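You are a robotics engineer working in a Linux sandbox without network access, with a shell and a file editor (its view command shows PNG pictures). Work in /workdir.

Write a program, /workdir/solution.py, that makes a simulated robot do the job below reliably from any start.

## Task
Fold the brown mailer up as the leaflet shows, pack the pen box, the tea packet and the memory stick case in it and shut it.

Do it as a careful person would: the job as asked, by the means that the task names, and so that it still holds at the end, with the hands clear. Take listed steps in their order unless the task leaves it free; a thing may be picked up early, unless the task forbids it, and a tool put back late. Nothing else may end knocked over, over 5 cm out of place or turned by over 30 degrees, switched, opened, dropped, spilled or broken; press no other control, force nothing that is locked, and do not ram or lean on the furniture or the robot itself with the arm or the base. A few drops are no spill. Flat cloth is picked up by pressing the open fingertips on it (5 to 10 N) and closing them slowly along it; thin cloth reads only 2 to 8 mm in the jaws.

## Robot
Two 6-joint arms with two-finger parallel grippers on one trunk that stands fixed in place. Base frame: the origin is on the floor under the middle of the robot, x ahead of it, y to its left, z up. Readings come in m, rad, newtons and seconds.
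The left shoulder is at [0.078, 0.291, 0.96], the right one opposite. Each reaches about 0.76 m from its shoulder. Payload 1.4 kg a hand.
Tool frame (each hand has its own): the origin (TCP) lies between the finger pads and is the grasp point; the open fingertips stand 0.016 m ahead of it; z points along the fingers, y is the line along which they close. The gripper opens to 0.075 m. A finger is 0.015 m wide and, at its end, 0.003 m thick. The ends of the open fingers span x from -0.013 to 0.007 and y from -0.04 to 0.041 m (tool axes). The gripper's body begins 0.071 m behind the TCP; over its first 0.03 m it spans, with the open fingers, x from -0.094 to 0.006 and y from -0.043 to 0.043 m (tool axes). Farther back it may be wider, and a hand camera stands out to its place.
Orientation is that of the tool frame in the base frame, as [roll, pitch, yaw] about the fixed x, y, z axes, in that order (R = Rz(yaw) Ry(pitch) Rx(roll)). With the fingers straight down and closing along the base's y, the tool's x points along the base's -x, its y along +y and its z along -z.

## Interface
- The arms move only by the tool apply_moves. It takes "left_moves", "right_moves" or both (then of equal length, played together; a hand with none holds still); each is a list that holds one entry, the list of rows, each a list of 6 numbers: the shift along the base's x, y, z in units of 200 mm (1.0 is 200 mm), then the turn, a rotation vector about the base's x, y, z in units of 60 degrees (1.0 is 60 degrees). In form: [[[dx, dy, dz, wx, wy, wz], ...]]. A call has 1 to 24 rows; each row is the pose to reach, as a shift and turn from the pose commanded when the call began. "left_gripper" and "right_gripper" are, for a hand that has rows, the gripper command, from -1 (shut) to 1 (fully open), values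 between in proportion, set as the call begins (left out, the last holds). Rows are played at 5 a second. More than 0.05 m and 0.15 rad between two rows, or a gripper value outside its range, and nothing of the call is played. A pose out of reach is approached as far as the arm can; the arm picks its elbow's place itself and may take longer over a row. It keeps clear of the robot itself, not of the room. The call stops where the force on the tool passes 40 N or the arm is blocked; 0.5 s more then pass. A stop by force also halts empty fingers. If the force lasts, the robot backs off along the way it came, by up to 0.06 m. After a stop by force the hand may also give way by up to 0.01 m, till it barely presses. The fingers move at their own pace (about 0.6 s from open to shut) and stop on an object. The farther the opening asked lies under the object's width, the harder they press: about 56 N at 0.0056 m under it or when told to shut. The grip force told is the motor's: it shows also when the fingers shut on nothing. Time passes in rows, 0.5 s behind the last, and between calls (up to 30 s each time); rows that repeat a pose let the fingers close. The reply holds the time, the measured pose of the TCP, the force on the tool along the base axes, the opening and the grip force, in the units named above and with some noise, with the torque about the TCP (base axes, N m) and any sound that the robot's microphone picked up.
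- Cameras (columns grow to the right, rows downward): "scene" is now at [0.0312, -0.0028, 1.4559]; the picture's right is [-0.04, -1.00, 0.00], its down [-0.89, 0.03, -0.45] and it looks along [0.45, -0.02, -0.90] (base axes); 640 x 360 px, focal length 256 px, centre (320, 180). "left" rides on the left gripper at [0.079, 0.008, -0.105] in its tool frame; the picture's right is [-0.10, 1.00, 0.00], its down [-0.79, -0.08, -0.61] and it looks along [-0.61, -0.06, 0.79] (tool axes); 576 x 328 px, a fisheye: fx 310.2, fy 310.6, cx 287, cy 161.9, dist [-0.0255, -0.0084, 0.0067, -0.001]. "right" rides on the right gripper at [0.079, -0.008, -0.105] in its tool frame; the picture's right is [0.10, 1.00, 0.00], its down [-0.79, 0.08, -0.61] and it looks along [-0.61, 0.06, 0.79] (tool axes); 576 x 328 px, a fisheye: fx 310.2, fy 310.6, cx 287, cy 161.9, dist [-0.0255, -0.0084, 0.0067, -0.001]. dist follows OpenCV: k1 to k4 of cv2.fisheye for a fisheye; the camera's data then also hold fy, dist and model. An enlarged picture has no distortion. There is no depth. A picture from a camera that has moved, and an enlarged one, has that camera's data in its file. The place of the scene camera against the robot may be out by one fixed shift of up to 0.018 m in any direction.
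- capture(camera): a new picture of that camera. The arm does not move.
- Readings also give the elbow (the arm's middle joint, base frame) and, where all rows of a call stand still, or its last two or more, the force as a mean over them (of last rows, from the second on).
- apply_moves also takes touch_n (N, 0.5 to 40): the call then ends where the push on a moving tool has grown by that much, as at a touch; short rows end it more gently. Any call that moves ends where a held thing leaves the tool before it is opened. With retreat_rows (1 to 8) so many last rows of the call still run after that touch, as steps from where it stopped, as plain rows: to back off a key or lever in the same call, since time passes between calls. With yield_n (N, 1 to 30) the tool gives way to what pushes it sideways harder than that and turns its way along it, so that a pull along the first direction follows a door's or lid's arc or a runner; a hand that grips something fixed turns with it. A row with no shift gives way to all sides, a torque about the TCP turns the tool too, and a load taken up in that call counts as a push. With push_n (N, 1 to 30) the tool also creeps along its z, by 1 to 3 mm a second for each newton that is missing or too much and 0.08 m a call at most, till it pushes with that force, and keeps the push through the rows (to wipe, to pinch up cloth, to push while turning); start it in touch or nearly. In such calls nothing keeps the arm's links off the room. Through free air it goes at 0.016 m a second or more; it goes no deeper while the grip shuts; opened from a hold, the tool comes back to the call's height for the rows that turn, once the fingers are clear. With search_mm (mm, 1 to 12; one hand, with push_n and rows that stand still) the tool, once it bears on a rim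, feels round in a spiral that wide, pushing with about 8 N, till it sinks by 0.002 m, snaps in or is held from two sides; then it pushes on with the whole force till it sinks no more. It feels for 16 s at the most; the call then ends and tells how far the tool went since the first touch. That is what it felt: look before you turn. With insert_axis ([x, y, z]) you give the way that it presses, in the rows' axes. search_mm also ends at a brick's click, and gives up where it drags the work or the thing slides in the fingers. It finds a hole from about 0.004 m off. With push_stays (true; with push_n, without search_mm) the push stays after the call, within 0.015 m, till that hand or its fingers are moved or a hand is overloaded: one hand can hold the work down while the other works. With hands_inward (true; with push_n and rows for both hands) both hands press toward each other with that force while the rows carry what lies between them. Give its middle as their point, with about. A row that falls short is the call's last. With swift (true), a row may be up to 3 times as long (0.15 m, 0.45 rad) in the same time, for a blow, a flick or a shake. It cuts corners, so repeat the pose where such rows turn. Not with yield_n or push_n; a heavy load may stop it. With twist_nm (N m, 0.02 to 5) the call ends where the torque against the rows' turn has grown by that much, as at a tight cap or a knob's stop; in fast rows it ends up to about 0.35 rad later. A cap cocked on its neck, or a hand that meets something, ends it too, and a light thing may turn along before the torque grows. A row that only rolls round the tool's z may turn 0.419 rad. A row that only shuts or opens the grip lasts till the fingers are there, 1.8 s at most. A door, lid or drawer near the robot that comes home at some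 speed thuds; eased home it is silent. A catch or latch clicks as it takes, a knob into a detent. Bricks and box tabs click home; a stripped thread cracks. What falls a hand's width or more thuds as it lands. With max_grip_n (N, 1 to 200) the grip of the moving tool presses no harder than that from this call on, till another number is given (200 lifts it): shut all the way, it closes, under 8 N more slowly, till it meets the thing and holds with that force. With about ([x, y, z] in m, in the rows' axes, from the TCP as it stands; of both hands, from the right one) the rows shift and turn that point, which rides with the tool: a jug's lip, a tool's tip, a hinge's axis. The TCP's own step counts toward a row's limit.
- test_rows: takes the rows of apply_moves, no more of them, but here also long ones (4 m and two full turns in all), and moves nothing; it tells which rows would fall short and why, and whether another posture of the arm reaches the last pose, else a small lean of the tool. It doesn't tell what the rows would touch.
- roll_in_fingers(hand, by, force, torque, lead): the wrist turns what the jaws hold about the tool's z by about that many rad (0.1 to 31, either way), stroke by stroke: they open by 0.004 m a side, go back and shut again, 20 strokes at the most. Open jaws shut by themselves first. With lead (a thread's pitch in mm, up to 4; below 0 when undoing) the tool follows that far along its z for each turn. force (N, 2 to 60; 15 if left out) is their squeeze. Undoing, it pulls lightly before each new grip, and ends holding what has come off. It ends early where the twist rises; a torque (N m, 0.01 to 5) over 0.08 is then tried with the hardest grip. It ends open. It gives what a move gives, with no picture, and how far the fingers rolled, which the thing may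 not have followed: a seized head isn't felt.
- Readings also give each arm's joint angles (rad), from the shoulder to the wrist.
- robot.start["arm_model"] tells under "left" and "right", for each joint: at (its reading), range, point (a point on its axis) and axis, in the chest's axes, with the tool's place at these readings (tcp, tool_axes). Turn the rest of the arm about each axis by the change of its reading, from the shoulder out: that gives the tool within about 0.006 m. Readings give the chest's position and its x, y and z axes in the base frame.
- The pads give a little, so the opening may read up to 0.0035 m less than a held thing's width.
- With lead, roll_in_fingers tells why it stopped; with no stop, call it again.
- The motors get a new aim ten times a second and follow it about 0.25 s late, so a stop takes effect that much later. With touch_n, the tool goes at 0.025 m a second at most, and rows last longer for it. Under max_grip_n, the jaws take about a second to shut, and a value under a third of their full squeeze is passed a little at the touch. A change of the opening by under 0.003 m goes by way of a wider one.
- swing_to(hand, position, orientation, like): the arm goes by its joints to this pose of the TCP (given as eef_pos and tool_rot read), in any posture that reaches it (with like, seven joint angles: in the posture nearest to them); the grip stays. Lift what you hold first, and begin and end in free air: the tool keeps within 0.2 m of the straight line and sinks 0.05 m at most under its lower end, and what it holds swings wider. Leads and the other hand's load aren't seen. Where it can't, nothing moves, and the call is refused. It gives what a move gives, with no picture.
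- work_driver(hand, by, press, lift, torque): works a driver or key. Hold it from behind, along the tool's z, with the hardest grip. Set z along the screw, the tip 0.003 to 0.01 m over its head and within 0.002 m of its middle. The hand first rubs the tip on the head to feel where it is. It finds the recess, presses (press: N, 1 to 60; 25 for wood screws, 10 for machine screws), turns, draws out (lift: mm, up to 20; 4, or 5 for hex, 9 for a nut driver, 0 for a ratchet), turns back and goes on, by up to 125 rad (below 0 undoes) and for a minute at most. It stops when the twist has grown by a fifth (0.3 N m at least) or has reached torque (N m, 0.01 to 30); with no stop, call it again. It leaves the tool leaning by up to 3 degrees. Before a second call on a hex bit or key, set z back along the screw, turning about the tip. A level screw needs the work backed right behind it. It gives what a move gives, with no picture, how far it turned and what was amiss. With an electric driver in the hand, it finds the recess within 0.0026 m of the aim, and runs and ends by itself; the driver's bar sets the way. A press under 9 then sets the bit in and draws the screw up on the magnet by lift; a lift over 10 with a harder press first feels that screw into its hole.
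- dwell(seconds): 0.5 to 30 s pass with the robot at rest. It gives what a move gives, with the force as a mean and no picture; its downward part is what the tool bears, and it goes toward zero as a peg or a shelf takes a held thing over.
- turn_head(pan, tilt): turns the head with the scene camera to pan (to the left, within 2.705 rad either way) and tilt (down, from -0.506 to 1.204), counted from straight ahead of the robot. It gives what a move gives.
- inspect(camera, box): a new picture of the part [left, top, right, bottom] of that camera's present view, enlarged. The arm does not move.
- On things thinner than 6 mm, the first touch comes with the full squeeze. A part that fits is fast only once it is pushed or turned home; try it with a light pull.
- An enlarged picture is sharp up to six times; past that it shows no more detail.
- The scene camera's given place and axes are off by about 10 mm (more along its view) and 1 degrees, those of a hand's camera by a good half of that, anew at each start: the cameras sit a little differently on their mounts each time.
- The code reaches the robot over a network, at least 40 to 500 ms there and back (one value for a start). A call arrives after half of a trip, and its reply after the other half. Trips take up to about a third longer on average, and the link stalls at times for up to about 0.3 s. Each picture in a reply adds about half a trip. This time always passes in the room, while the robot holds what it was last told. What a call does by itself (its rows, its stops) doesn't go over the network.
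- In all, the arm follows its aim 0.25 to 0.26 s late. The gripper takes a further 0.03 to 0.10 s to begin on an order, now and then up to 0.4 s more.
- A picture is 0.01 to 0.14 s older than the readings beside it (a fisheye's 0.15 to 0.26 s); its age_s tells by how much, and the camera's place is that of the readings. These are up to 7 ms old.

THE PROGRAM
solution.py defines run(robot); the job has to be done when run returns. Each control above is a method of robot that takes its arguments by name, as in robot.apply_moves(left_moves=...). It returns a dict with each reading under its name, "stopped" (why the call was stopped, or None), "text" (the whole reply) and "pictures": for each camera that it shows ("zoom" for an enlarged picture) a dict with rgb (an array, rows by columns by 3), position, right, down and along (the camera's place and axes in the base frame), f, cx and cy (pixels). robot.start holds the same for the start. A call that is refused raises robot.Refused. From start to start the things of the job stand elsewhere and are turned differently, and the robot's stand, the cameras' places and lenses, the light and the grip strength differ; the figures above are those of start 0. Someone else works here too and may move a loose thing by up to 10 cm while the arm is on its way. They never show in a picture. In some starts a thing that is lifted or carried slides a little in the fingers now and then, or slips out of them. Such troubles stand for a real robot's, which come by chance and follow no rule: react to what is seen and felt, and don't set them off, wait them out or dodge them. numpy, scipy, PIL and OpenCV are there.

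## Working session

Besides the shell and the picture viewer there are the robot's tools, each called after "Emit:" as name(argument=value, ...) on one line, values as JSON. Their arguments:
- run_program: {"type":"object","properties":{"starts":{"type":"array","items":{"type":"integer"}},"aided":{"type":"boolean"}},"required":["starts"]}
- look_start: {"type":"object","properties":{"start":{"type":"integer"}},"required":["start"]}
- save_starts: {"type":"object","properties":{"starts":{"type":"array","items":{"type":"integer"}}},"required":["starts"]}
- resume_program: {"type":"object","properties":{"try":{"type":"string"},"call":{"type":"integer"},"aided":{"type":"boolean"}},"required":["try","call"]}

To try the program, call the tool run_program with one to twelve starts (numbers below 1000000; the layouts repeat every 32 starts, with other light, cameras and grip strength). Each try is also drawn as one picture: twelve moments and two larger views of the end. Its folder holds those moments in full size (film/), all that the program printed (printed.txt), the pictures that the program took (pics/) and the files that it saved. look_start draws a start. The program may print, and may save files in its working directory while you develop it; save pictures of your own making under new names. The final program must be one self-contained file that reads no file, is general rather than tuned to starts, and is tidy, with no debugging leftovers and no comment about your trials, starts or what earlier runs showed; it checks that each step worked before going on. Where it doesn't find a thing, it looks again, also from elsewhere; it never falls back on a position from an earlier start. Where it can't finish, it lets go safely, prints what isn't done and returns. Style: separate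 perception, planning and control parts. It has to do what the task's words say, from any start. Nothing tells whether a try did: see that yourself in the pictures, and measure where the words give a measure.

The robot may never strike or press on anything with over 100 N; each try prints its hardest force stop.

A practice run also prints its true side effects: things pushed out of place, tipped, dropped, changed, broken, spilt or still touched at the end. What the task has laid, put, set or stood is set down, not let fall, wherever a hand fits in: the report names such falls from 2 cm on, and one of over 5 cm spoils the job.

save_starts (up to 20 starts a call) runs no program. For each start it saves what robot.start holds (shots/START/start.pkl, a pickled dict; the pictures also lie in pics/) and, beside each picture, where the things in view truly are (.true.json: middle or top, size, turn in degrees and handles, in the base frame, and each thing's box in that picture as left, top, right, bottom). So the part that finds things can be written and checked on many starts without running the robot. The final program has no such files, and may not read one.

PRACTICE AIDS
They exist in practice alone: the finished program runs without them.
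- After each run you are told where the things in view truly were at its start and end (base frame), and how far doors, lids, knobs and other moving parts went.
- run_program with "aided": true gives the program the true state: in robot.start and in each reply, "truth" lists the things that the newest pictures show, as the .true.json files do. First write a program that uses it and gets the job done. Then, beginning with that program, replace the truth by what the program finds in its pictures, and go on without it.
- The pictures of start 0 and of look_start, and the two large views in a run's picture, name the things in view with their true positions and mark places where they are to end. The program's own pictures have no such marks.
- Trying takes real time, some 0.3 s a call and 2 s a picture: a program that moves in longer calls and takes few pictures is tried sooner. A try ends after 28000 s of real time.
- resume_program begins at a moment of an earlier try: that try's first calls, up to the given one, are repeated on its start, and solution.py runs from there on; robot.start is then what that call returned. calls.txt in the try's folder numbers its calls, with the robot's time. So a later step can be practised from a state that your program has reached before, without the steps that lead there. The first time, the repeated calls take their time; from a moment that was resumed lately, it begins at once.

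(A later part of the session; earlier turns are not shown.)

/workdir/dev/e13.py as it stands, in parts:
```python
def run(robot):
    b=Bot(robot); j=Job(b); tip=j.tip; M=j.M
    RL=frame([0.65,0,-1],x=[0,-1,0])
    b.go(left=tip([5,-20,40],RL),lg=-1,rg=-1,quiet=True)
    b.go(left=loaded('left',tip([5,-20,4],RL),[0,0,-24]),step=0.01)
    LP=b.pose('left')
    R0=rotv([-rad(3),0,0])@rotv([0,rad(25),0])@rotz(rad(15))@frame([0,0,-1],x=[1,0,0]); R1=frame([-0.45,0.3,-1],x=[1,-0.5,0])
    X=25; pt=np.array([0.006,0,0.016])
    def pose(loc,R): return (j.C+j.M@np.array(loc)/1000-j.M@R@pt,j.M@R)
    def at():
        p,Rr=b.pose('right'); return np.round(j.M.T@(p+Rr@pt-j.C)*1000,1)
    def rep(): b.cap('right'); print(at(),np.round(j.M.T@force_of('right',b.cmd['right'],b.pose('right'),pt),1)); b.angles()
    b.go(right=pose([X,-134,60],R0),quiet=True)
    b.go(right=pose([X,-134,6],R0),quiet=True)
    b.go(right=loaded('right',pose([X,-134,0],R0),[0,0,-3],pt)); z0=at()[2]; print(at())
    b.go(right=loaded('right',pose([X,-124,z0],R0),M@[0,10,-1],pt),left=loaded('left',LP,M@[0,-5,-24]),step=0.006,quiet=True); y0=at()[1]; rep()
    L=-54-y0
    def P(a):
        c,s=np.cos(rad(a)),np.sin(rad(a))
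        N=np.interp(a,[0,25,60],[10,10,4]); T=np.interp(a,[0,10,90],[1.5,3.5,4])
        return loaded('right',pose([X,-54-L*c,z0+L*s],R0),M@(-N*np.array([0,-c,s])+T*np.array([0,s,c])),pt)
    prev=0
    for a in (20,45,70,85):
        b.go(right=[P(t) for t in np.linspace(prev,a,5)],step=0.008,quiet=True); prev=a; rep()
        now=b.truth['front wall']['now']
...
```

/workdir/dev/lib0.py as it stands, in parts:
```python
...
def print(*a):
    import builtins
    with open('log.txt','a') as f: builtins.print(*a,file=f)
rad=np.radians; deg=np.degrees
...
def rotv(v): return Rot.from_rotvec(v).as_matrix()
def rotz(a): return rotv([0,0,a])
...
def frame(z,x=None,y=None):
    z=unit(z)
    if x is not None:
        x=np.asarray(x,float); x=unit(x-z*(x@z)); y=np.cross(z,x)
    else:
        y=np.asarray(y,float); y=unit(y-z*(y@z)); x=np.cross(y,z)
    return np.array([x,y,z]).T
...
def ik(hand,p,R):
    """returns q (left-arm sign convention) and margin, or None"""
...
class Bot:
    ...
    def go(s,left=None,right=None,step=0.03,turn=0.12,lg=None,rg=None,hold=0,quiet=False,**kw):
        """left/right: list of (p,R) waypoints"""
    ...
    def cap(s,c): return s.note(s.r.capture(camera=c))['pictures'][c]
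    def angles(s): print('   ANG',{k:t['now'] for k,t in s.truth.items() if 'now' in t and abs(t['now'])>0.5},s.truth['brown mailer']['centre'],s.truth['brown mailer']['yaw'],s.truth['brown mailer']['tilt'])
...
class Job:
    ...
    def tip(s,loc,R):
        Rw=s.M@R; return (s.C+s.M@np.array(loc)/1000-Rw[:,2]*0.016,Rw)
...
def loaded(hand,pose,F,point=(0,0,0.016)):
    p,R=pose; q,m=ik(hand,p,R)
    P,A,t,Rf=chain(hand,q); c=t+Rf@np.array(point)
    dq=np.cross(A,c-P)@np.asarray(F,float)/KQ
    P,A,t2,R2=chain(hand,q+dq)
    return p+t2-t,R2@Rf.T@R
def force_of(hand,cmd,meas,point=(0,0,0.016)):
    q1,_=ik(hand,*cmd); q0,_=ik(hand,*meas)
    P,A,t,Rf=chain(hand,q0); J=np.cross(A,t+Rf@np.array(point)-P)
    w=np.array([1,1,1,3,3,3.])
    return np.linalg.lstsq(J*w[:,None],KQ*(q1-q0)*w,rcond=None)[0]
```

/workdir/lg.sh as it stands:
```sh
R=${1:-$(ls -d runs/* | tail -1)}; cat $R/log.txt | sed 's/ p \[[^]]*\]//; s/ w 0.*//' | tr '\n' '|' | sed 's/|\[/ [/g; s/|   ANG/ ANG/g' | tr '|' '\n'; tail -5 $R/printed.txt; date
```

```bash
cd /workdir; sh lg.sh
```

```text
   5.6 l err [ 20.  -25.6  68.4] [-8.5 -0.5  2.4] F [0.5, 1.1, 24.4]
  12.7 r err [ 5.9  9.1 13.9] [ 1.6 -1.1 -0.1] F [-1.6, -4.4, 9.3] [  26.3 -134.1    1.5] [  28.6 -119.2    2.3] [-0.8  9.4 -1.7] ANG {} [0.448, 0.111, 0.741] -100.0 0 [  28.7 -116.6   16. ] [ 0.7 10.6  2.2] ANG {'front wall': 10.9} [0.448, 0.111, 0.741] -100.0 0 [ 32.1 -56.   46.2] [0.3 0.1 1.2] ANG {} [0.448, 0.111, 0.741] -100.0 0
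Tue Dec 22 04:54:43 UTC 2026
```

```bash
cd /workdir; python3 - <<'E'
s=open('dev/e13.py').read()
s=s.replace("b=Bot(robot); j=Job(b); tip=j.tip; M=j.M","""b=Bot(robot)
    b.go(left=(b.pose('left')[0]+[0,0,0.06],b.cmd['left'][1]),right=(b.cmd['right'][0]+[0,0,0.06],b.cmd['right'][1]),quiet=True)
    b.cap('left'); b.cap('scene'); j=Job(b); tip=j.tip; M=j.M""")
s=s.replace("""    b.go(right=pose([X,-134,6],R0),quiet=True)
    b.go(right=loaded('right',pose([X,-134,0],R0),[0,0,-3],pt)); z0=at()[2]; print(at())
""","""    b.go(right=pose([X,-138,-12],R0),quiet=True); z0=-10
""").replace("pose([X,-134,60]","pose([X,-138,60]").replace("L=-54-y0","L=68")
open('dev/e14.py','w').write(s)
E
cat dev/lib0.py dev/e14.py > solution.py
```

```text
(no output)
```

Emit:
resume_program(try="013_start30", call=23, aided=true)

```text
start 30: the program ran to its end; ended at 80 s after 43 calls; force stops 1, the hardest at 42 N; side effects: mailer is still touched; picture: runs/026_start30/film.png
truly, at the start (base frame, m): brown mailer middle [0.469, 0.092, 0.741], turned -84.0 degrees; pen box middle [0.346, -0.172, 0.748], turned 79.0 degrees; brown mailer inside top [0.473, 0.092, 0.743], turned -84.0 degrees; tea packet middle [0.452, -0.287, 0.748], turned -84.0 degrees; memory stick case middle [0.668, -0.32, 0.748], turned 172.0 degrees; brown mailer front wall middle [0.38, 0.083, 0.741], turned to 0.0 degrees (shut 90.0, open 0.0); brown mailer left front ear middle [0.37, 0.199, 0.741], turned to -0.0 degrees (shut 90.0, open 0.0); brown mailer right inner wall middle [0.489, -0.116, 0.741], turned to 0.0 degrees (shut 90.0, open 0.0); brown mailer right front ear middle [0.392, -0.033, 0.741], turned to -0.0 degrees (shut 90.0, open 0.0); brown mailer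 right wall top middle [0.485, -0.078, 0.741], turned to 0.0 degrees (shut 90.0, open 0.0); brown mailer right outer wall middle [0.481, -0.039, 0.741], turned to -0.0 degrees (shut 90.0, open 0.0); brown mailer left outer wall middle [0.456, 0.223, 0.741], turned to -0.0 degrees (shut 90.0, open 0.0); brown mailer left wall top middle [0.452, 0.261, 0.741], turned to 0.0 degrees (shut 90.0, open 0.0); brown mailer left inner wall middle [0.448, 0.299, 0.741], turned to 0.0 degrees (shut 90.0, open 0.0); brown mailer back wall middle [0.558, 0.1, 0.741], turned to -0.0 degrees (shut 90.0, open 0.0); brown mailer left back ear middle [0.545, 0.216, 0.741], turned to 0.0 degrees (shut 90.0, open 0.0)
truly, at the end (base frame, m): brown mailer middle [0.39, 0.07, 0.741], turned -78.0 degrees; pen box middle [0.342, -0.175, 0.748], turned 82.0 degrees; brown mailer inside top [0.394, 0.071, 0.743], turned -78.0 degrees; tea packet middle [0.452, -0.287, 0.748], turned -84.0 degrees; memory stick case middle [0.668, -0.32, 0.748], turned 172.0 degrees; brown mailer left outer wall middle [0.363, 0.199, 0.742], turned to 0.0 degrees (shut 90.0, open 0.0); brown mailer back wall middle [0.478, 0.089, 0.741], turned to 0.0 degrees (shut 90.0, open 0.0); brown mailer left back ear middle [0.452, 0.202, 0.742], turned to 0.0 degrees (shut 90.0, open 0.0); brown mailer front wall middle [0.338, 0.059, 0.777], turned to 91.4 degrees (shut 90.0, open 0.0); brown mailer left front ear middle [0.3, 0.165, 0.776], turned to -39.1 degrees (shut 90.0, open 0.0); brown mailer left wall top middle [0.355, 0.237, 0.742], turned to -0.0 degrees (shut 90.0, open 0.0); brown mailer right front ear middle [0.346, -0.052, 0.776], turned to -39.1 degrees (shut 90.0, open 0.0); brown mailer left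 inner wall middle [0.347, 0.274, 0.742], turned to -0.0 degrees (shut 90.0, open 0.0); brown mailer left lid wing middle [0.54, 0.215, 0.742], turned to 0.0 degrees (shut 90.0, open 0.0); brown mailer lid middle [0.563, 0.107, 0.742], turned to -0.0 degrees (shut 90.0, open 0.0); brown mailer right back ear middle [0.5, -0.025, 0.742], turned to 0.1 degrees (shut 90.0, open 0.0)
truly, parts that move: brown mailer front wall turns from 90 (shut) to 0 (open) degrees: 0 at the start, 0 to 161 on the way, 91.4 at the end; brown mailer left front ear turns from 90 (shut) to 0 (open) degrees: -0 at the start, -76.5 to -0 on the way, -39.1 at the end; brown mailer right inner wall turns from 90 (shut) to 0 (open) degrees: 0 at the start, 0 to 0 on the way, 0 at the end; brown mailer right front ear turns from 90 (shut) to 0 (open) degrees: -0 at the start, -76.5 to -0 on the way, -39.1 at the end; brown mailer right wall top turns from 90 (shut) to 0 (open) degrees: 0 at the start, 0 to 0 on the way, -0 at the end; brown mailer right outer wall turns from 90 (shut) to 0 (open) degrees: -0 at the start, -0 to 0.2 on the way, 0.1 at the end; brown mailer left outer wall turns from 90 (shut) to 0 (open) degrees: -0 at the start, -0 to -0 on the way, 0 at the end; brown mailer left wall top turns from 90 (shut) to 0 (open) degrees: 0 at the start, 0 to 0 on the way, -0 at the end
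```

```bash
cd /workdir; cat > lg.sh <<'E'
R=${1:-$(ls -d runs/* | tail -1)}; cat $R/log.txt | sed 's/ p \[[^]]*\]//; s/ w 0.*//' | tr '\n' '|' | sed 's/|   ANG/ ANG/g' | tr '|' '\n'; tail -5 $R/printed.txt; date
E
sh lg.sh
```

```text
  !! ['stopped in row 13 (left hand): the force on the tool passed its limit at 42 N (the readings are from after the stop); the commanded pose is now the measured one']
  29.0 l err [0. 0. 0.] [0. 0. 0.] F [0.4, 0.6, -0.3]
[  25.1 -120.    -6.8] [-0.8  9.8 -2.7] ANG {'front wall': 1.0} [0.389, 0.071, 0.741] -78.0 0
[  26.  -116.8   10.3] [ 0.5 10.   1.8] ANG {'front wall': 14.9} [0.389, 0.071, 0.741] -78.0 0
[  26.7 -110.3   30. ] [1.1 7.6 1.2] ANG {'front wall': 32.6} [0.389, 0.071, 0.741] -78.0 0
[ 27.2 -88.5  53.3] [-0.3  6.6 -3.7] ANG {'front wall': 58.8} [0.389, 0.071, 0.741] -78.0 0
[ 27.1 -64.1  62.7] [-1.   5.5 -6.5] ANG {'front wall': 80.9} [0.389, 0.071, 0.741] -78.0 0
[  25.3 -140.3   68.8] [0.1 0.  0.5] ANG {'front wall': 39.8} [0.389, 0.071, 0.742] -78.0 0
  54.6 l err [ 38.1 -29.2  59.2] [-10.1  -5.8   0.9] F [-2.9, 5.2, 32.9]
[ 22.9 -86.9  56.1] [-0.8  3.9 -1.7] ANG {'front wall': 61.4} [0.39, 0.071, 0.741] -78.0 0
[ 23.  -52.1  65.4] [-0.1  3.5 -1. ] ANG {'front wall': 91.2} [0.39, 0.071, 0.741] -78.0 0
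[ 23.8 -24.   57.5] [ 0.1  2.9 -2.3] ANG {'front wall': 116.6} [0.39, 0.071, 0.741] -78.0 0
[ 25.7 -15.3  45.8] [-0.   2.6 -2.7] ANG {'front wall': 129.1} [0.39, 0.07, 0.741] -78.0 0
[ 25.5 -10.1  40.4] [-1.1  3.8 -6.9] ANG {'front wall': 136.9, 'left front ear': -3.9, 'right front ear': -3.9} [0.39, 0.07, 0.741] -78.0 0
[25.4 -6.5 35.5] [ -2.6   5.2 -11.9] ANG {'front wall': 143.3, 'left front ear': -17.7, 'right front ear': -17.7} [0.39, 0.07, 0.741] -78.0 0
[24.6 -3.9 30.3] [ -4.1   6.3 -16.6] ANG {'front wall': 149.4, 'left front ear': -34.7, 'right front ear': -34.7} [0.39, 0.07, 0.741] -78.0 0
[22.8 -0.1 20. ] [ -3.8   5.  -15.9] ANG {'front wall': 161.0, 'left front ear': -76.3, 'right front ear': -76.3} [0.39, 0.07, 0.741] -78.0 0
  78.1 r err [-0.7 -1.  -1.6] [-0.4  0.   0.1] F [0.8, 0.8, 0.1]
  79.5 r err [ 0.2  1.4 -1.8] [ 0.3 -0.2  0.1] F [-0.8, -1.9, -0.4] ANG {'front wall': 91.4, 'left front ear': -39.1, 'right front ear': -39.1} [0.39, 0.07, 0.741] -78.0 0
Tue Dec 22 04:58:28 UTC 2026
```

```bash
cd /workdir; cat > dev/e15.py <<'E'
def run(robot):
    b=Bot(robot); j=Job(b); tip=j.tip; M=j.M
    RL=frame([0.7,0,-1],x=[0,-1,0])
    b.go(left=tip([-5,-10,40],RL),lg=-1,rg=-1,quiet=True)
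    b.go(left=loaded('left',tip([-5,-10,4],RL),[0,0,-18]),step=0.01)
    LP=b.pose('left'); b.go(left=loaded('left',LP,M@[0,-3,-18]),quiet=True)
    X=35; pa=np.array([-0.006,0,0.016]); pb=np.array([0.006,0,0.016])
    def RR(lean,t,y): return rotv([-rad(lean),0,0])@rotv([0,rad(t),0])@rotz(rad(y))@frame([0,0,-1],x=[1,0,0])
    def pose(loc,R,pt): return (j.C+j.M@np.array(loc)/1000-j.M@R@pt,j.M@R)
    def at(pt):
        p,Rr=b.pose('right'); return np.round(j.M.T@(p+Rr@pt-j.C)*1000,1)
    def rep(n):
        b.cap('right'); print(n,at(pa),at(pb),np.round(j.M.T@force_of('right',b.cmd['right'],b.pose('right')),1),b.truth['front wall']['now'])
    go=lambda w,**k: b.go(right=w,quiet=True,**k)
    for lean,ya,push,tt in ((0,-12,6,28),(-6,-12,6,28),(6,-12,6,28),(0,-20,6,35),(0,-8,8,28)):
        print('TRY',lean,ya,push,tt,[round(ik('right',*pose([X,-125,0],RR(lean,*a),pa))[1],2) for a in ((-6,ya),(tt,15))])
        R=RR(lean,-6,ya)
        go([pose([X,-134,40],R,pa),pose([X,-134,6],R,pa)])
        go(loaded('right',pose([X,-134,0],R,pa),[0,0,-3],pa)); z0=at(pa)[2]
        go(loaded('right',pose([X,-122,z0],R,pa),M@[0,push,-1.5],pa),step=0.006); rep('push'); A=at(pa)
        def roll(t,y):
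            R=RR(lean,t,y); d=R@(pb-pa)*1000
            return loaded('right',pose([A[0],A[1]-max(0,d[1]),A[2]+max(0,-d[2])],R,pa),M@[0,push,-1.0],(pa+pb)/2)
        go([roll(t,ya) for t in np.linspace(0,tt,6)],step=0.008); rep('roll')
        go([roll(tt,y) for y in np.linspace(ya,15,5)],step=0.008); rep('yaw'); B=at(pb)
        go(loaded('right',pose(B+[0,0,5],RR(lean,tt,15),pb),M@[0,10,2],pb),step=0.006); rep('lift')
        go([pose(at(pb)+[0,-8,0],RR(lean,tt,15),pb),pose([X,-140,40],RR(lean,tt,15),pb)],step=0.015)
    b.cap('right'); b.angles()
E
cat dev/lib0.py dev/e15.py > solution.py
```

```text
(no output)
```

Emit:
run_program(starts=[29], aided=true)

```text
start 29: the program crashed; ended at 13 s after 5 calls; force stops 0; side effects: mailer is still touched; picture: runs/027_start29/film.png
truly, at the start (base frame, m): brown mailer middle [0.448, 0.111, 0.741], turned -100.0 degrees; pen box middle [0.336, -0.317, 0.748], turned -100.0 degrees; brown mailer inside top [0.452, 0.11, 0.743], turned -100.0 degrees; tea packet middle [0.444, -0.365, 0.748], turned -54.0 degrees; memory stick case middle [0.576, -0.372, 0.748], turned 43.0 degrees; brown mailer right front ear middle [0.341, 0.011, 0.741], turned to -0.0 degrees (shut 90.0, open 0.0); brown mailer front wall middle [0.36, 0.126, 0.741], turned to 0.0 degrees (shut 90.0, open 0.0); brown mailer right outer wall middle [0.425, -0.018, 0.741], turned to -0.0 degrees (shut 90.0, open 0.0); brown mailer right wall top middle [0.419, -0.057, 0.741], turned to 0.0 degrees (shut 90.0, open 0.0); brown mailer right inner wall middle [0.412, -0.094, 0.741], turned to 0.0 degrees (shut 90.0, open 0.0); brown mailer left front ear middle [0.381, 0.241, 0.741], turned to -0.0 degrees (shut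 90.0, open 0.0); brown mailer right back ear middle [0.515, -0.019, 0.741], turned to 0.0 degrees (shut 90.0, open 0.0); brown mailer back wall middle [0.536, 0.096, 0.741], turned to -0.0 degrees (shut 90.0, open 0.0); brown mailer left outer wall middle [0.47, 0.241, 0.741], turned to -0.0 degrees (shut 90.0, open 0.0); brown mailer left wall top middle [0.477, 0.279, 0.741], turned to 0.0 degrees (shut 90.0, open 0.0); brown mailer left back ear middle [0.554, 0.211, 0.741], turned to 0.0 degrees (shut 90.0, open 0.0)
truly, at the end (base frame, m): brown mailer middle [0.447, 0.111, 0.741], turned -100.0 degrees; pen box middle [0.336, -0.317, 0.748], turned -100.0 degrees; brown mailer inside top [0.451, 0.11, 0.743], turned -100.0 degrees; tea packet middle [0.444, -0.365, 0.748], turned -54.0 degrees; memory stick case middle [0.576, -0.372, 0.748], turned 43.0 degrees; brown mailer front wall middle [0.36, 0.126, 0.741], turned to 0.0 degrees (shut 90.0, open 0.0); brown mailer right front ear middle [0.341, 0.011, 0.742], turned to 0.0 degrees (shut 90.0, open 0.0); brown mailer left outer wall middle [0.47, 0.241, 0.741], turned to 0.0 degrees (shut 90.0, open 0.0); brown mailer back wall middle [0.536, 0.096, 0.741], turned to 0.0 degrees (shut 90.0, open 0.0); brown mailer left front ear middle [0.381, 0.241, 0.742], turned to 0.0 degrees (shut 90.0, open 0.0); brown mailer left wall top middle [0.477, 0.279, 0.742], turned to -0.0 degrees (shut 90.0, open 0.0); brown mailer right outer wall middle [0.425, -0.018, 0.741], turned to 0.0 degrees (shut 90.0, open 0.0); brown mailer right back ear middle [0.514, -0.019, 0.742], turned to 0.0 degrees (shut 90.0, open 0.0); brown mailer right wall top middle [0.418, -0.057, 0.742], turned to -0.0 degrees (shut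 90.0, open 0.0); brown mailer left inner wall middle [0.483, 0.317, 0.742], turned to -0.0 degrees (shut 90.0, open 0.0); brown mailer lid middle [0.622, 0.081, 0.742], turned to -0.0 degrees (shut 90.0, open 0.0)
truly, parts that move: brown mailer right front ear turns from 90 (shut) to 0 (open) degrees: -0 at the start, -0 to -0 on the way, 0 at the end; brown mailer front wall turns from 90 (shut) to 0 (open) degrees: 0 at the start, 0 to 0 on the way, 0 at the end; brown mailer right outer wall turns from 90 (shut) to 0 (open) degrees: -0 at the start, -0 to -0 on the way, 0 at the end; brown mailer right wall top turns from 90 (shut) to 0 (open) degrees: 0 at the start, 0 to 0 on the way, -0 at the end; brown mailer right inner wall turns from 90 (shut) to 0 (open) degrees: 0 at the start, 0 to 0 on the way, 0 at the end; brown mailer left front ear turns from 90 (shut) to 0 (open) degrees: -0 at the start, -0 to -0 on the way, 0 at the end; brown mailer right back ear turns from 90 (shut) to 0 (open) degrees: 0 at the start, 0 to 0 on the way, 0 at the end; brown mailer back wall turns from 90 (shut) to 0 (open) degrees: -0 at the start, -0 to -0 on the way, 0 at the end
Traceback (most recent call last):
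  File "solution.py", line 159, in run
    go(loaded('right',pose([X,-122,z0],R,pa),M@[0,push,-1.5],pa),step=0.006); rep('push'); A=at(pa)
       ~~~~~~^^^^^^^^^^^^^^^^^^^^^^^^^^^^^^^^^^^^^^^^^^^^^^^^^^^
  File "solution.py", line 131, in loaded
    P,A,t,Rf=chain(hand,q); c=t+Rf@np.array(point)
             ~~~~~^^^^^^^^
  File "solution.py", line 121, in chain
    for p,w,d in zip(P,A,q-q0):
                         ~^~~
TypeError: unsupported operand type(s) for -: 'NoneType' and 'float'
```

```bash
cd /workdir; sh lg.sh
```

```text
   5.2 l err [ 13.4 -18.1  55.2] [-6.7 -0.4  2. ] F [-0.3, 2.0, 17.8]
TRY 0 -12 6 28 [-0.02, np.float64(1.28)]
  !! ['right hand out of reach, approached as far as the arm can: row 24 (row 24: the arm would meet the other arm; short by 0.032 m and 0.052 rad)']
             ~~~~~^^^^^^^^
  File "solution.py", line 121, in chain
    for p,w,d in zip(P,A,q-q0):
                         ~^~~
TypeError: unsupported operand type(s) for -: 'NoneType' and 'float'
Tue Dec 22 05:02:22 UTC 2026
```

```bash
cd /workdir; ls; ls dev; cat dev/lib0.py; cat lg.sh; cat mont.py
```

```text
dev
lg.sh
mont.py
pics
runs
shots
solution.py
start0
v
e1.py
e10.py
e11.py
e12.py
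e13.py
e14.py
e15.py
e2.py
e3.py
e4.py
e5.py
e6.py
e7.py
e8.py
e9.py
fitclear.py
fitclear2.py
fitk.py
geom.py
kin0.py
lay.py
lib0.py
rect.py
t1.py
t_ik.py
import numpy as np, json, math, pickle
import cv2
from scipy.spatial.transform import Rotation as Rot, Slerp
np.set_printoptions(precision=4,suppress=True,linewidth=160)
_LOG=[]
def print(*a):
    import builtins
    with open('log.txt','a') as f: builtins.print(*a,file=f)
rad=np.radians; deg=np.degrees
def unit(v):
    v=np.asarray(v,float); return v/np.linalg.norm(v)
def rotv(v): return Rot.from_rotvec(v).as_matrix()
def rotz(a): return rotv([0,0,a])
def vec(R): return Rot.from_matrix(R).as_rotvec()
def frame(z,x=None,y=None):
    z=unit(z)
    if x is not None:
        x=np.asarray(x,float); x=unit(x-z*(x@z)); y=np.cross(z,x)
    else:
        y=np.asarray(y,float); y=unit(y-z*(y@z)); x=np.cross(y,z)
    return np.array([x,y,z]).T
SIDE={'left':1,'right':-1}
LO=np.array([-2.583,-1.536,0.035,-1.536,0.035,-2.059]);HI=np.array([3.019,2.059,3.054,1.536,3.107,2.059])
def ik(hand,p,R):
    """returns q (left-arm sign convention) and margin, or None"""
    W=p-R@np.array([0.044,0,0.1664])-np.array([0.06,0.3*SIDE[hand],0.96])
    az=math.atan2(W[1],W[0]); er=np.array([math.cos(az),math.sin(az),0]); n=np.array([-er[1],er[0],0])
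    a=R[:,2]; pitch=math.atan2(-a[2],a@er)
    r=W@er-0.02-0.074*math.cos(pitch); h=W[2]+0.074*math.sin(pitch)
    L1,L2=0.264,math.hypot(.245,.06); d=math.hypot(r,h)
    if d>L1+L2: return None,(L1+L2-d)*10
    if d<0.05: return None,-1
    e1=math.atan2(h,r)+math.acos((L1*L1+d*d-L2*L2)/(2*L1*d))
    e2=math.atan2(h,r)-math.acos((L2*L2+d*d-L1*L1)/(2*L2*d))
    q2=math.pi/2-e1; fp=-(e2-math.atan2(.06,.245))
    q3=fp-q2+math.pi/2; q4=pitch-fp
    q5=math.pi/2+math.asin(np.clip(a@n,-1,1))
    dd=er*math.cos(pitch)-np.array([0,0,math.sin(pitch)])
    ax5=np.cross(dd,n)
    q6=math.atan2(np.cross(-ax5,R[:,0])@(-a),-ax5@R[:,0])
    q=np.array([-az*SIDE[hand],q2,q3,q4,q5,q6*SIDE[hand]])
    m=min((q-LO).min(),(HI-q).min(),(L1+L2-d)*10)
    return q,m
class Bot:
    def __init__(s,robot):
        s.r=robot; s.last=robot.start; s.truth={}
        s.note(robot.start)
        s.cmd={h:s.pose(h) for h in SIDE}
        s.n=0; s.rec=[]
    def note(s,r):
        if 'left_eef_pos' in r: s.last=r
        for t in r.get('truth') or []: s.truth[t['name'].replace('brown mailer ','')]=t
        return r
    def pose(s,h):
        return np.array(s.last[h+'_eef_pos']),Rot.from_euler('xyz',s.last[h+'_tool_rot']).as_matrix()
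    def go(s,left=None,right=None,step=0.03,turn=0.12,lg=None,rg=None,hold=0,quiet=False,**kw):
        """left/right: list of (p,R) waypoints"""
        paths={h:(w if isinstance(w,list) else [w]) for h,w in (('left',left),('right',right)) if w is not None}
        if lg is not None and 'left' not in paths: paths['left']=[s.cmd['left']]
        if rg is not None and 'right' not in paths: paths['right']=[s.cmd['right']]
        K=max(len(w) for w in paths.values())
        rows={h:[] for h in paths}; cur={h:s.cmd[h] for h in paths}
        for k in range(K):
            nx={h:paths[h][min(k,len(paths[h])-1)] for h in paths}
            n=max(1,*[int(math.ceil(max(np.linalg.norm(nx[h][0]-cur[h][0])/step,np.linalg.norm(vec(nx[h][1]@cur[h][1].T))/turn)-1e-6)) for h in paths])
            for h in paths:
                w=vec(nx[h][1]@cur[h][1].T)
                for i in range(1,n+1): rows[h].append((cur[h][0]+(nx[h][0]-cur[h][0])*i/n,rotv(w*i/n)@cur[h][1]))
            cur=nx
        for h in paths: rows[h]+=[rows[h][-1]]*hold
        N=len(next(iter(rows.values())))
        for a in range(0,N,24):
            args=dict(kw)
            for h in paths:
                p0,R0=s.cmd[h]
                args[h+'_moves']=[[list((p-p0)/0.2)+list(vec(R@R0.T)/rad(60)) for p,R in rows[h][a:a+24]]]
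            if lg is not None: args['left_gripper']=lg
            if rg is not None: args['right_gripper']=rg
            r=s.note(s.r.apply_moves(**args)); s.n+=1
            for h in paths: s.cmd[h]=rows[h][a:a+24][-1]
            s.rec.append(({h:s.cmd[h] for h in SIDE},{k:v for k,v in r.items() if k not in ('text','pictures','truth')})); pickle.dump(s.rec,open('rec.pkl','wb'))
            extra=[l for l in r['text'].split('\n') if not l.startswith(('clock','left_','right_','chest','head','left joints','right joints','truth','[{','stops so far'))]
            if extra: print('  !!',extra)
            bad=r['stopped'] or any('out of reach' in k for k in r)
            if bad:
                for h in paths: s.cmd[h]=s.pose(h)
                break
        if not quiet:
            for h in paths: s.show(h)
        return r
    def show(s,h):
        p,R=s.pose(h); cp,cR=s.cmd[h]
        print(f"{s.last['clock']:6.1f} {h[0]} p",p,'err',np.round((p-cp)*1000,1),np.round(deg(vec(R@cR.T)),1),'F',s.last[h+'_ft_force'],'w',s.last[h+'_gripper_width'])
    def zoom(s,P,half=0.1,cam='scene'):
        p=s.scene
        d=np.array(P)-p['position']; z=d@p['along']
        u,v=p['cx']+p['f']*d@p['right']/z,p['cy']+p['f']*d@p['down']/z
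        w=min(p['f']*half/z,319);h=w*9/16
        u=min(max(u,w),640-w);v=min(max(v,h),360-h)
        return s.note(s.r.inspect(camera='scene',box=[int(u-w),int(v-h),int(u+w),int(v+h)]))['pictures']['zoom']
    def head(s,pan,tilt):
        s.note(s.r.turn_head(pan=pan,tilt=tilt)); s.scene=s.cap('scene')
    def cap(s,c): return s.note(s.r.capture(camera=c))['pictures'][c]
    def angles(s): print('   ANG',{k:t['now'] for k,t in s.truth.items() if 'now' in t and abs(t['now'])>0.5},s.truth['brown mailer']['centre'],s.truth['brown mailer']['yaw'],s.truth['brown mailer']['tilt'])
DOWN=frame([0,0,-1],x=[-1,0,0])
class Job:
    def __init__(s,b): s.b=b; s.upd()
    def upd(s):
        m=s.b.truth['brown mailer']; s.C=np.array(m['centre']); s.C[2]=0.74; s.M=rotz(rad(m['yaw']))
    def tip(s,loc,R):
        Rw=s.M@R; return (s.C+s.M@np.array(loc)/1000-Rw[:,2]*0.016,Rw)
    def at(s,h='right'):
        p,R=s.b.pose(h); return np.round(s.M.T@(p+R[:,2]*0.016-s.C)*1000,1)
def chain(hand,q):
    """joint points, axes (base frame; left-arm sign convention as ik), tcp, R"""
    s=SIDE[hand]
    P=np.array([[0.06,0.3*s,0.92],[0.08,0.3*s,0.96],[0.08,0.3*s,1.224],[0.325,0.3*s,1.284],[0.325,0.3*s,1.21],[0.325,0.3*s,1.21]])
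    A=np.array([[0,0,-s],[0,1,0],[0,1,0],[0,1,0],[1,0,0],[0,0,s]],float)
    q0=np.array([0,0,np.pi/2,np.pi/2,np.pi/2,0])
    R=np.eye(3);t=np.zeros(3);pts=[];ax=[]
    for p,w,d in zip(P,A,q-q0):
        pts.append(R@p+t);ax.append(R@w); r=rotv(w*d); t=R@(p-r@p)+t; R=R@r
    return np.array(pts),np.array(ax),R@np.array([0.281,0.3*s,1.0436])+t,R@DOWN
def qread(hand,r):
    q=np.array(r[hand+'_joint angles'])[[0,1,3,4,5,6]]
    if hand=='right': q[4]=np.pi-q[4]
    return q
KQ=np.array([72,72,72,12,12,10.])
def loaded(hand,pose,F,point=(0,0,0.016)):
    p,R=pose; q,m=ik(hand,p,R)
    P,A,t,Rf=chain(hand,q); c=t+Rf@np.array(point)
    dq=np.cross(A,c-P)@np.asarray(F,float)/KQ
    P,A,t2,R2=chain(hand,q+dq)
    return p+t2-t,R2@Rf.T@R
def force_of(hand,cmd,meas,point=(0,0,0.016)):
    q1,_=ik(hand,*cmd); q0,_=ik(hand,*meas)
    P,A,t,Rf=chain(hand,q0); J=np.cross(A,t+Rf@np.array(point)-P)
    w=np.array([1,1,1,3,3,3.])
    return np.linalg.lstsq(J*w[:,None],KQ*(q1-q0)*w,rcond=None)[0]
R=${1:-$(ls -d runs/* | tail -1)}; cat $R/log.txt | sed 's/ p \[[^]]*\]//; s/ w 0.*//' | tr '\n' '|' | sed 's/|   ANG/ ANG/g' | tr '|' '\n'; tail -5 $R/printed.txt; date
import sys
from PIL import Image, ImageDraw
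def mont(files,out,cols=3,scale=1.0,labels=None):
    ims=[Image.open(f).convert('RGB') if isinstance(f,str) else f for f in files]
    w=max(int(i.width*scale) for i in ims);h=max(int(i.height*scale) for i in ims)
    rows=(len(ims)+cols-1)//cols
    M=Image.new('RGB',(w*cols,h*rows))
    for k,i in enumerate(ims):
        i=i.resize((int(i.width*scale),int(i.height*scale)),Image.LANCZOS)
        d=ImageDraw.Draw(i)
        d.text((3,3),labels[k] if labels else (files[k][-30:] if isinstance(files[k],str) else str(k)),fill=(255,255,0))
        M.paste(i,((k%cols)*w,(k//cols)*h))
    M.save(out)
if __name__=='__main__':
    mont(sys.argv[4:],sys.argv[1],int(sys.argv[2]),float(sys.argv[3]))
```

```bash
cd /workdir; cat dev/e13.py; echo ------; cat dev/e14.py; echo ------; cat dev/e15.py; echo -----; cat dev/geom.py; ls tries 2>/dev/null | tail -5
```

```text
def run(robot):
    b=Bot(robot); j=Job(b); tip=j.tip; M=j.M
    RL=frame([0.65,0,-1],x=[0,-1,0])
    b.go(left=tip([5,-20,40],RL),lg=-1,rg=-1,quiet=True)
    b.go(left=loaded('left',tip([5,-20,4],RL),[0,0,-24]),step=0.01)
    LP=b.pose('left')
    R0=rotv([-rad(3),0,0])@rotv([0,rad(25),0])@rotz(rad(15))@frame([0,0,-1],x=[1,0,0]); R1=frame([-0.45,0.3,-1],x=[1,-0.5,0])
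    X=25; pt=np.array([0.006,0,0.016])
    def pose(loc,R): return (j.C+j.M@np.array(loc)/1000-j.M@R@pt,j.M@R)
    def at():
        p,Rr=b.pose('right'); return np.round(j.M.T@(p+Rr@pt-j.C)*1000,1)
    def rep(): b.cap('right'); print(at(),np.round(j.M.T@force_of('right',b.cmd['right'],b.pose('right'),pt),1)); b.angles()
    b.go(right=pose([X,-134,60],R0),quiet=True)
    b.go(right=pose([X,-134,6],R0),quiet=True)
    b.go(right=loaded('right',pose([X,-134,0],R0),[0,0,-3],pt)); z0=at()[2]; print(at())
    b.go(right=loaded('right',pose([X,-124,z0],R0),M@[0,10,-1],pt),left=loaded('left',LP,M@[0,-5,-24]),step=0.006,quiet=True); y0=at()[1]; rep()
    L=-54-y0
    def P(a):
        c,s=np.cos(rad(a)),np.sin(rad(a))
        N=np.interp(a,[0,25,60],[10,10,4]); T=np.interp(a,[0,10,90],[1.5,3.5,4])
        return loaded('right',pose([X,-54-L*c,z0+L*s],R0),M@(-N*np.array([0,-c,s])+T*np.array([0,s,c])),pt)
    prev=0
    for a in (20,45,70,85):
        b.go(right=[P(t) for t in np.linspace(prev,a,5)],step=0.008,quiet=True); prev=a; rep()
        now=b.truth['front wall']['now']
        if now<a-25: return
    b.go(right=[pose([X,-100,60],R0),pose([X,-140,70],R0)],left=[LP,tip([5,-20,30],RL)],quiet=True); rep(); j.upd()
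    b.go(left=tip([-30,32,30],RL),quiet=True)
    b.go(left=loaded('left',tip([-30,32,4],RL),[0,0,-24]),step=0.01)
    def P(a,r=58):
        c,s=np.cos(rad(a)),np.sin(rad(a))
        return loaded('right',pose([X,-54-r*c-4*s,2+r*s-4*c],R1),j.M@(np.interp(a,[30,70],[0,4])*np.array([0,s,c])),pt)
    b.go(right=pose([X,-135,35],R1),quiet=True); prev=30
    for a in (60,90,120,135,150,165,180,190):
        b.go(right=[P(t) for t in np.linspace(prev,a,4)[1:]],step=0.008,quiet=True); prev=a; rep()
    b.cap('left'); b.cap('scene')
    b.go(right=[P(t) for t in np.linspace(prev,50,8)[1:]],step=0.01)
    b.go(right=tip([X,-120,110],R1))
    b.cap('right'); b.angles()
------
def run(robot):
    b=Bot(robot)
    b.go(left=(b.pose('left')[0]+[0,0,0.06],b.cmd['left'][1]),right=(b.cmd['right'][0]+[0,0,0.06],b.cmd['right'][1]),quiet=True)
    b.cap('left'); b.cap('scene'); j=Job(b); tip=j.tip; M=j.M
    RL=frame([0.65,0,-1],x=[0,-1,0])
    b.go(left=tip([5,-20,40],RL),lg=-1,rg=-1,quiet=True)
    b.go(left=loaded('left',tip([5,-20,4],RL),[0,0,-24]),step=0.01)
    LP=b.pose('left')
    R0=rotv([-rad(3),0,0])@rotv([0,rad(25),0])@rotz(rad(15))@frame([0,0,-1],x=[1,0,0]); R1=frame([-0.45,0.3,-1],x=[1,-0.5,0])
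    X=25; pt=np.array([0.006,0,0.016])
    def pose(loc,R): return (j.C+j.M@np.array(loc)/1000-j.M@R@pt,j.M@R)
    def at():
        p,Rr=b.pose('right'); return np.round(j.M.T@(p+Rr@pt-j.C)*1000,1)
    def rep(): b.cap('right'); print(at(),np.round(j.M.T@force_of('right',b.cmd['right'],b.pose('right'),pt),1)); b.angles()
    b.go(right=pose([X,-138,60],R0),quiet=True)
    b.go(right=pose([X,-138,-12],R0),quiet=True); z0=-10
    b.go(right=loaded('right',pose([X,-124,z0],R0),M@[0,10,-1],pt),left=loaded('left',LP,M@[0,-5,-24]),step=0.006,quiet=True); y0=at()[1]; rep()
    L=68
    def P(a):
        c,s=np.cos(rad(a)),np.sin(rad(a))
        N=np.interp(a,[0,25,60],[10,10,4]); T=np.interp(a,[0,10,90],[1.5,3.5,4])
        return loaded('right',pose([X,-54-L*c,z0+L*s],R0),M@(-N*np.array([0,-c,s])+T*np.array([0,s,c])),pt)
    prev=0
    for a in (20,45,70,85):
        b.go(right=[P(t) for t in np.linspace(prev,a,5)],step=0.008,quiet=True); prev=a; rep()
        now=b.truth['front wall']['now']
        if now<a-25: return
    b.go(right=[pose([X,-100,60],R0),pose([X,-140,70],R0)],left=[LP,tip([5,-20,30],RL)],quiet=True); rep(); j.upd()
    b.go(left=tip([-30,32,30],RL),quiet=True)
    b.go(left=loaded('left',tip([-30,32,4],RL),[0,0,-24]),step=0.01)
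    def P(a,r=58):
        c,s=np.cos(rad(a)),np.sin(rad(a))
        return loaded('right',pose([X,-54-r*c-4*s,2+r*s-4*c],R1),j.M@(np.interp(a,[30,70],[0,4])*np.array([0,s,c])),pt)
    b.go(right=pose([X,-135,35],R1),quiet=True); prev=30
    for a in (60,90,120,135,150,165,180,190):
        b.go(right=[P(t) for t in np.linspace(prev,a,4)[1:]],step=0.008,quiet=True); prev=a; rep()
    b.cap('left'); b.cap('scene')
    b.go(right=[P(t) for t in np.linspace(prev,50,8)[1:]],step=0.01)
    b.go(right=tip([X,-120,110],R1))
    b.cap('right'); b.angles()
------
def run(robot):
    b=Bot(robot); j=Job(b); tip=j.tip; M=j.M
    RL=frame([0.7,0,-1],x=[0,-1,0])
    b.go(left=tip([-5,-10,40],RL),lg=-1,rg=-1,quiet=True)
    b.go(left=loaded('left',tip([-5,-10,4],RL),[0,0,-18]),step=0.01)
    LP=b.pose('left'); b.go(left=loaded('left',LP,M@[0,-3,-18]),quiet=True)
    X=35; pa=np.array([-0.006,0,0.016]); pb=np.array([0.006,0,0.016])
    def RR(lean,t,y): return rotv([-rad(lean),0,0])@rotv([0,rad(t),0])@rotz(rad(y))@frame([0,0,-1],x=[1,0,0])
    def pose(loc,R,pt): return (j.C+j.M@np.array(loc)/1000-j.M@R@pt,j.M@R)
    def at(pt):
        p,Rr=b.pose('right'); return np.round(j.M.T@(p+Rr@pt-j.C)*1000,1)
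    def rep(n):
        b.cap('right'); print(n,at(pa),at(pb),np.round(j.M.T@force_of('right',b.cmd['right'],b.pose('right')),1),b.truth['front wall']['now'])
    go=lambda w,**k: b.go(right=w,quiet=True,**k)
    for lean,ya,push,tt in ((0,-12,6,28),(-6,-12,6,28),(6,-12,6,28),(0,-20,6,35),(0,-8,8,28)):
        print('TRY',lean,ya,push,tt,[round(ik('right',*pose([X,-125,0],RR(lean,*a),pa))[1],2) for a in ((-6,ya),(tt,15))])
        R=RR(lean,-6,ya)
        go([pose([X,-134,40],R,pa),pose([X,-134,6],R,pa)])
        go(loaded('right',pose([X,-134,0],R,pa),[0,0,-3],pa)); z0=at(pa)[2]
        go(loaded('right',pose([X,-122,z0],R,pa),M@[0,push,-1.5],pa),step=0.006); rep('push'); A=at(pa)
        def roll(t,y):
            R=RR(lean,t,y); d=R@(pb-pa)*1000
            return loaded('right',pose([A[0],A[1]-max(0,d[1]),A[2]+max(0,-d[2])],R,pa),M@[0,push,-1.0],(pa+pb)/2)
        go([roll(t,ya) for t in np.linspace(0,tt,6)],step=0.008); rep('roll')
        go([roll(tt,y) for y in np.linspace(ya,15,5)],step=0.008); rep('yaw'); B=at(pb)
        go(loaded('right',pose(B+[0,0,5],RR(lean,tt,15),pb),M@[0,10,2],pb),step=0.006); rep('lift')
        go([pose(at(pb)+[0,-8,0],RR(lean,tt,15),pb),pose([X,-140,40],RR(lean,tt,15),pb)],step=0.015)
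    b.cap('right'); b.angles()
-----
import sys; sys.path.insert(0,'/workdir/dev')
from lib0 import *
from builtins import print
from scipy.spatial import cKDTree
def _box(x0,x1,y0,y1,t0,t1,st=6):
    g=lambda a,b: np.linspace(a,b,max(2,int(abs(b-a)/st)+2))
    P=np.stack(np.meshgrid(g(x0,x1),g(y0,y1),g(t0,t1),indexing='ij'),-1)
    m=np.ones(P.shape[:3],bool); m[1:-1,1:-1,1:-1]=False
    return P[m]
def _cyl(a,b,r,st=7):
    a=np.array(a,float);b=np.array(b,float); F=frame(b-a,x=[0.3,0.5,0.81]); out=[]
    for t in np.linspace(0,1,int(np.linalg.norm(b-a)/st)+2):
        for rr in ([r] if 0<t<1 else np.linspace(r/3,r,3)):
            an=np.linspace(0,2*np.pi,int(2*np.pi*rr/st)+3)[:-1]
            out.append(a+(b-a)*t+rr*(np.outer(np.cos(an),F[:,0])+np.outer(np.sin(an),F[:,1])))
    return np.vstack(out)
_cache={}
def hand_parts(hand,w):
    """w opening in mm; parts in tool frame, mm"""
    key=(hand,round(w))
    if key in _cache: return _cache[key]
    parts={}
    for s,n in ((1,'f+'),(-1,'f-')):
        pts=[]
        for t in list(np.arange(0,30,2.))+list(np.arange(30,88,4.)):
            th=2+0.17*t if t<29 else 7+0.37*(t-29); x0=max(-7-0.93*t,-94)
            pts.append(_box(x0,6,s*w/2,s*(w/2+th),t,t,3 if t<30 else 5))
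        parts[n]=np.unique(np.vstack(pts),axis=0)
    parts['base']=np.vstack([_box(-94,6,s*w/2,s*(w/2+30),87,103) for s in (1,-1)])
    parts['rail']=_box(-80,-10,-43-w/2*0.6,43+w/2*0.6,95,132)
    parts['motor']=_cyl((-44,0,132),(-44,0,215),33)
    c=8*SIDE[hand]
    parts['cam']=_box(62,98,c-17,c+17,112,155)
    parts['stick']=_box(-11,79,-5,5,145,155)
    for k in parts: parts[k]=parts[k]*[1,1,-1]+[0,0,16]
    _cache[key]=parts
    return parts
def arm_parts(hand,p,R,w):
    out={k:p+v@R.T/1000 for k,v in hand_parts(hand,w).items()}
    q,m=ik(hand,p,R)
    if q is not None:
        P,A,t,_=chain(hand,q)
        out['l4']=_cyl(P[4]*1000,P[3]*1000,33,10)/1000
        out['j4']=_cyl((P[3]-A[3]*0.04)*1000,(P[3]+A[3]*0.04)*1000,33,10)/1000
        e=unit(P[3]-P[2]); out['fore']=_cyl(P[3]*1000,(P[3]-0.2*e)*1000,35,12)/1000
    return out
def gap(A,B):
    best=(1,None,None)
    for kb,vb in B.items():
        T=cKDTree(vb)
        for ka,va in A.items():
            d=T.query(va,distance_upper_bound=best[0])[0].min()
            if d<best[0]: best=(d,ka,kb)
    return best
```

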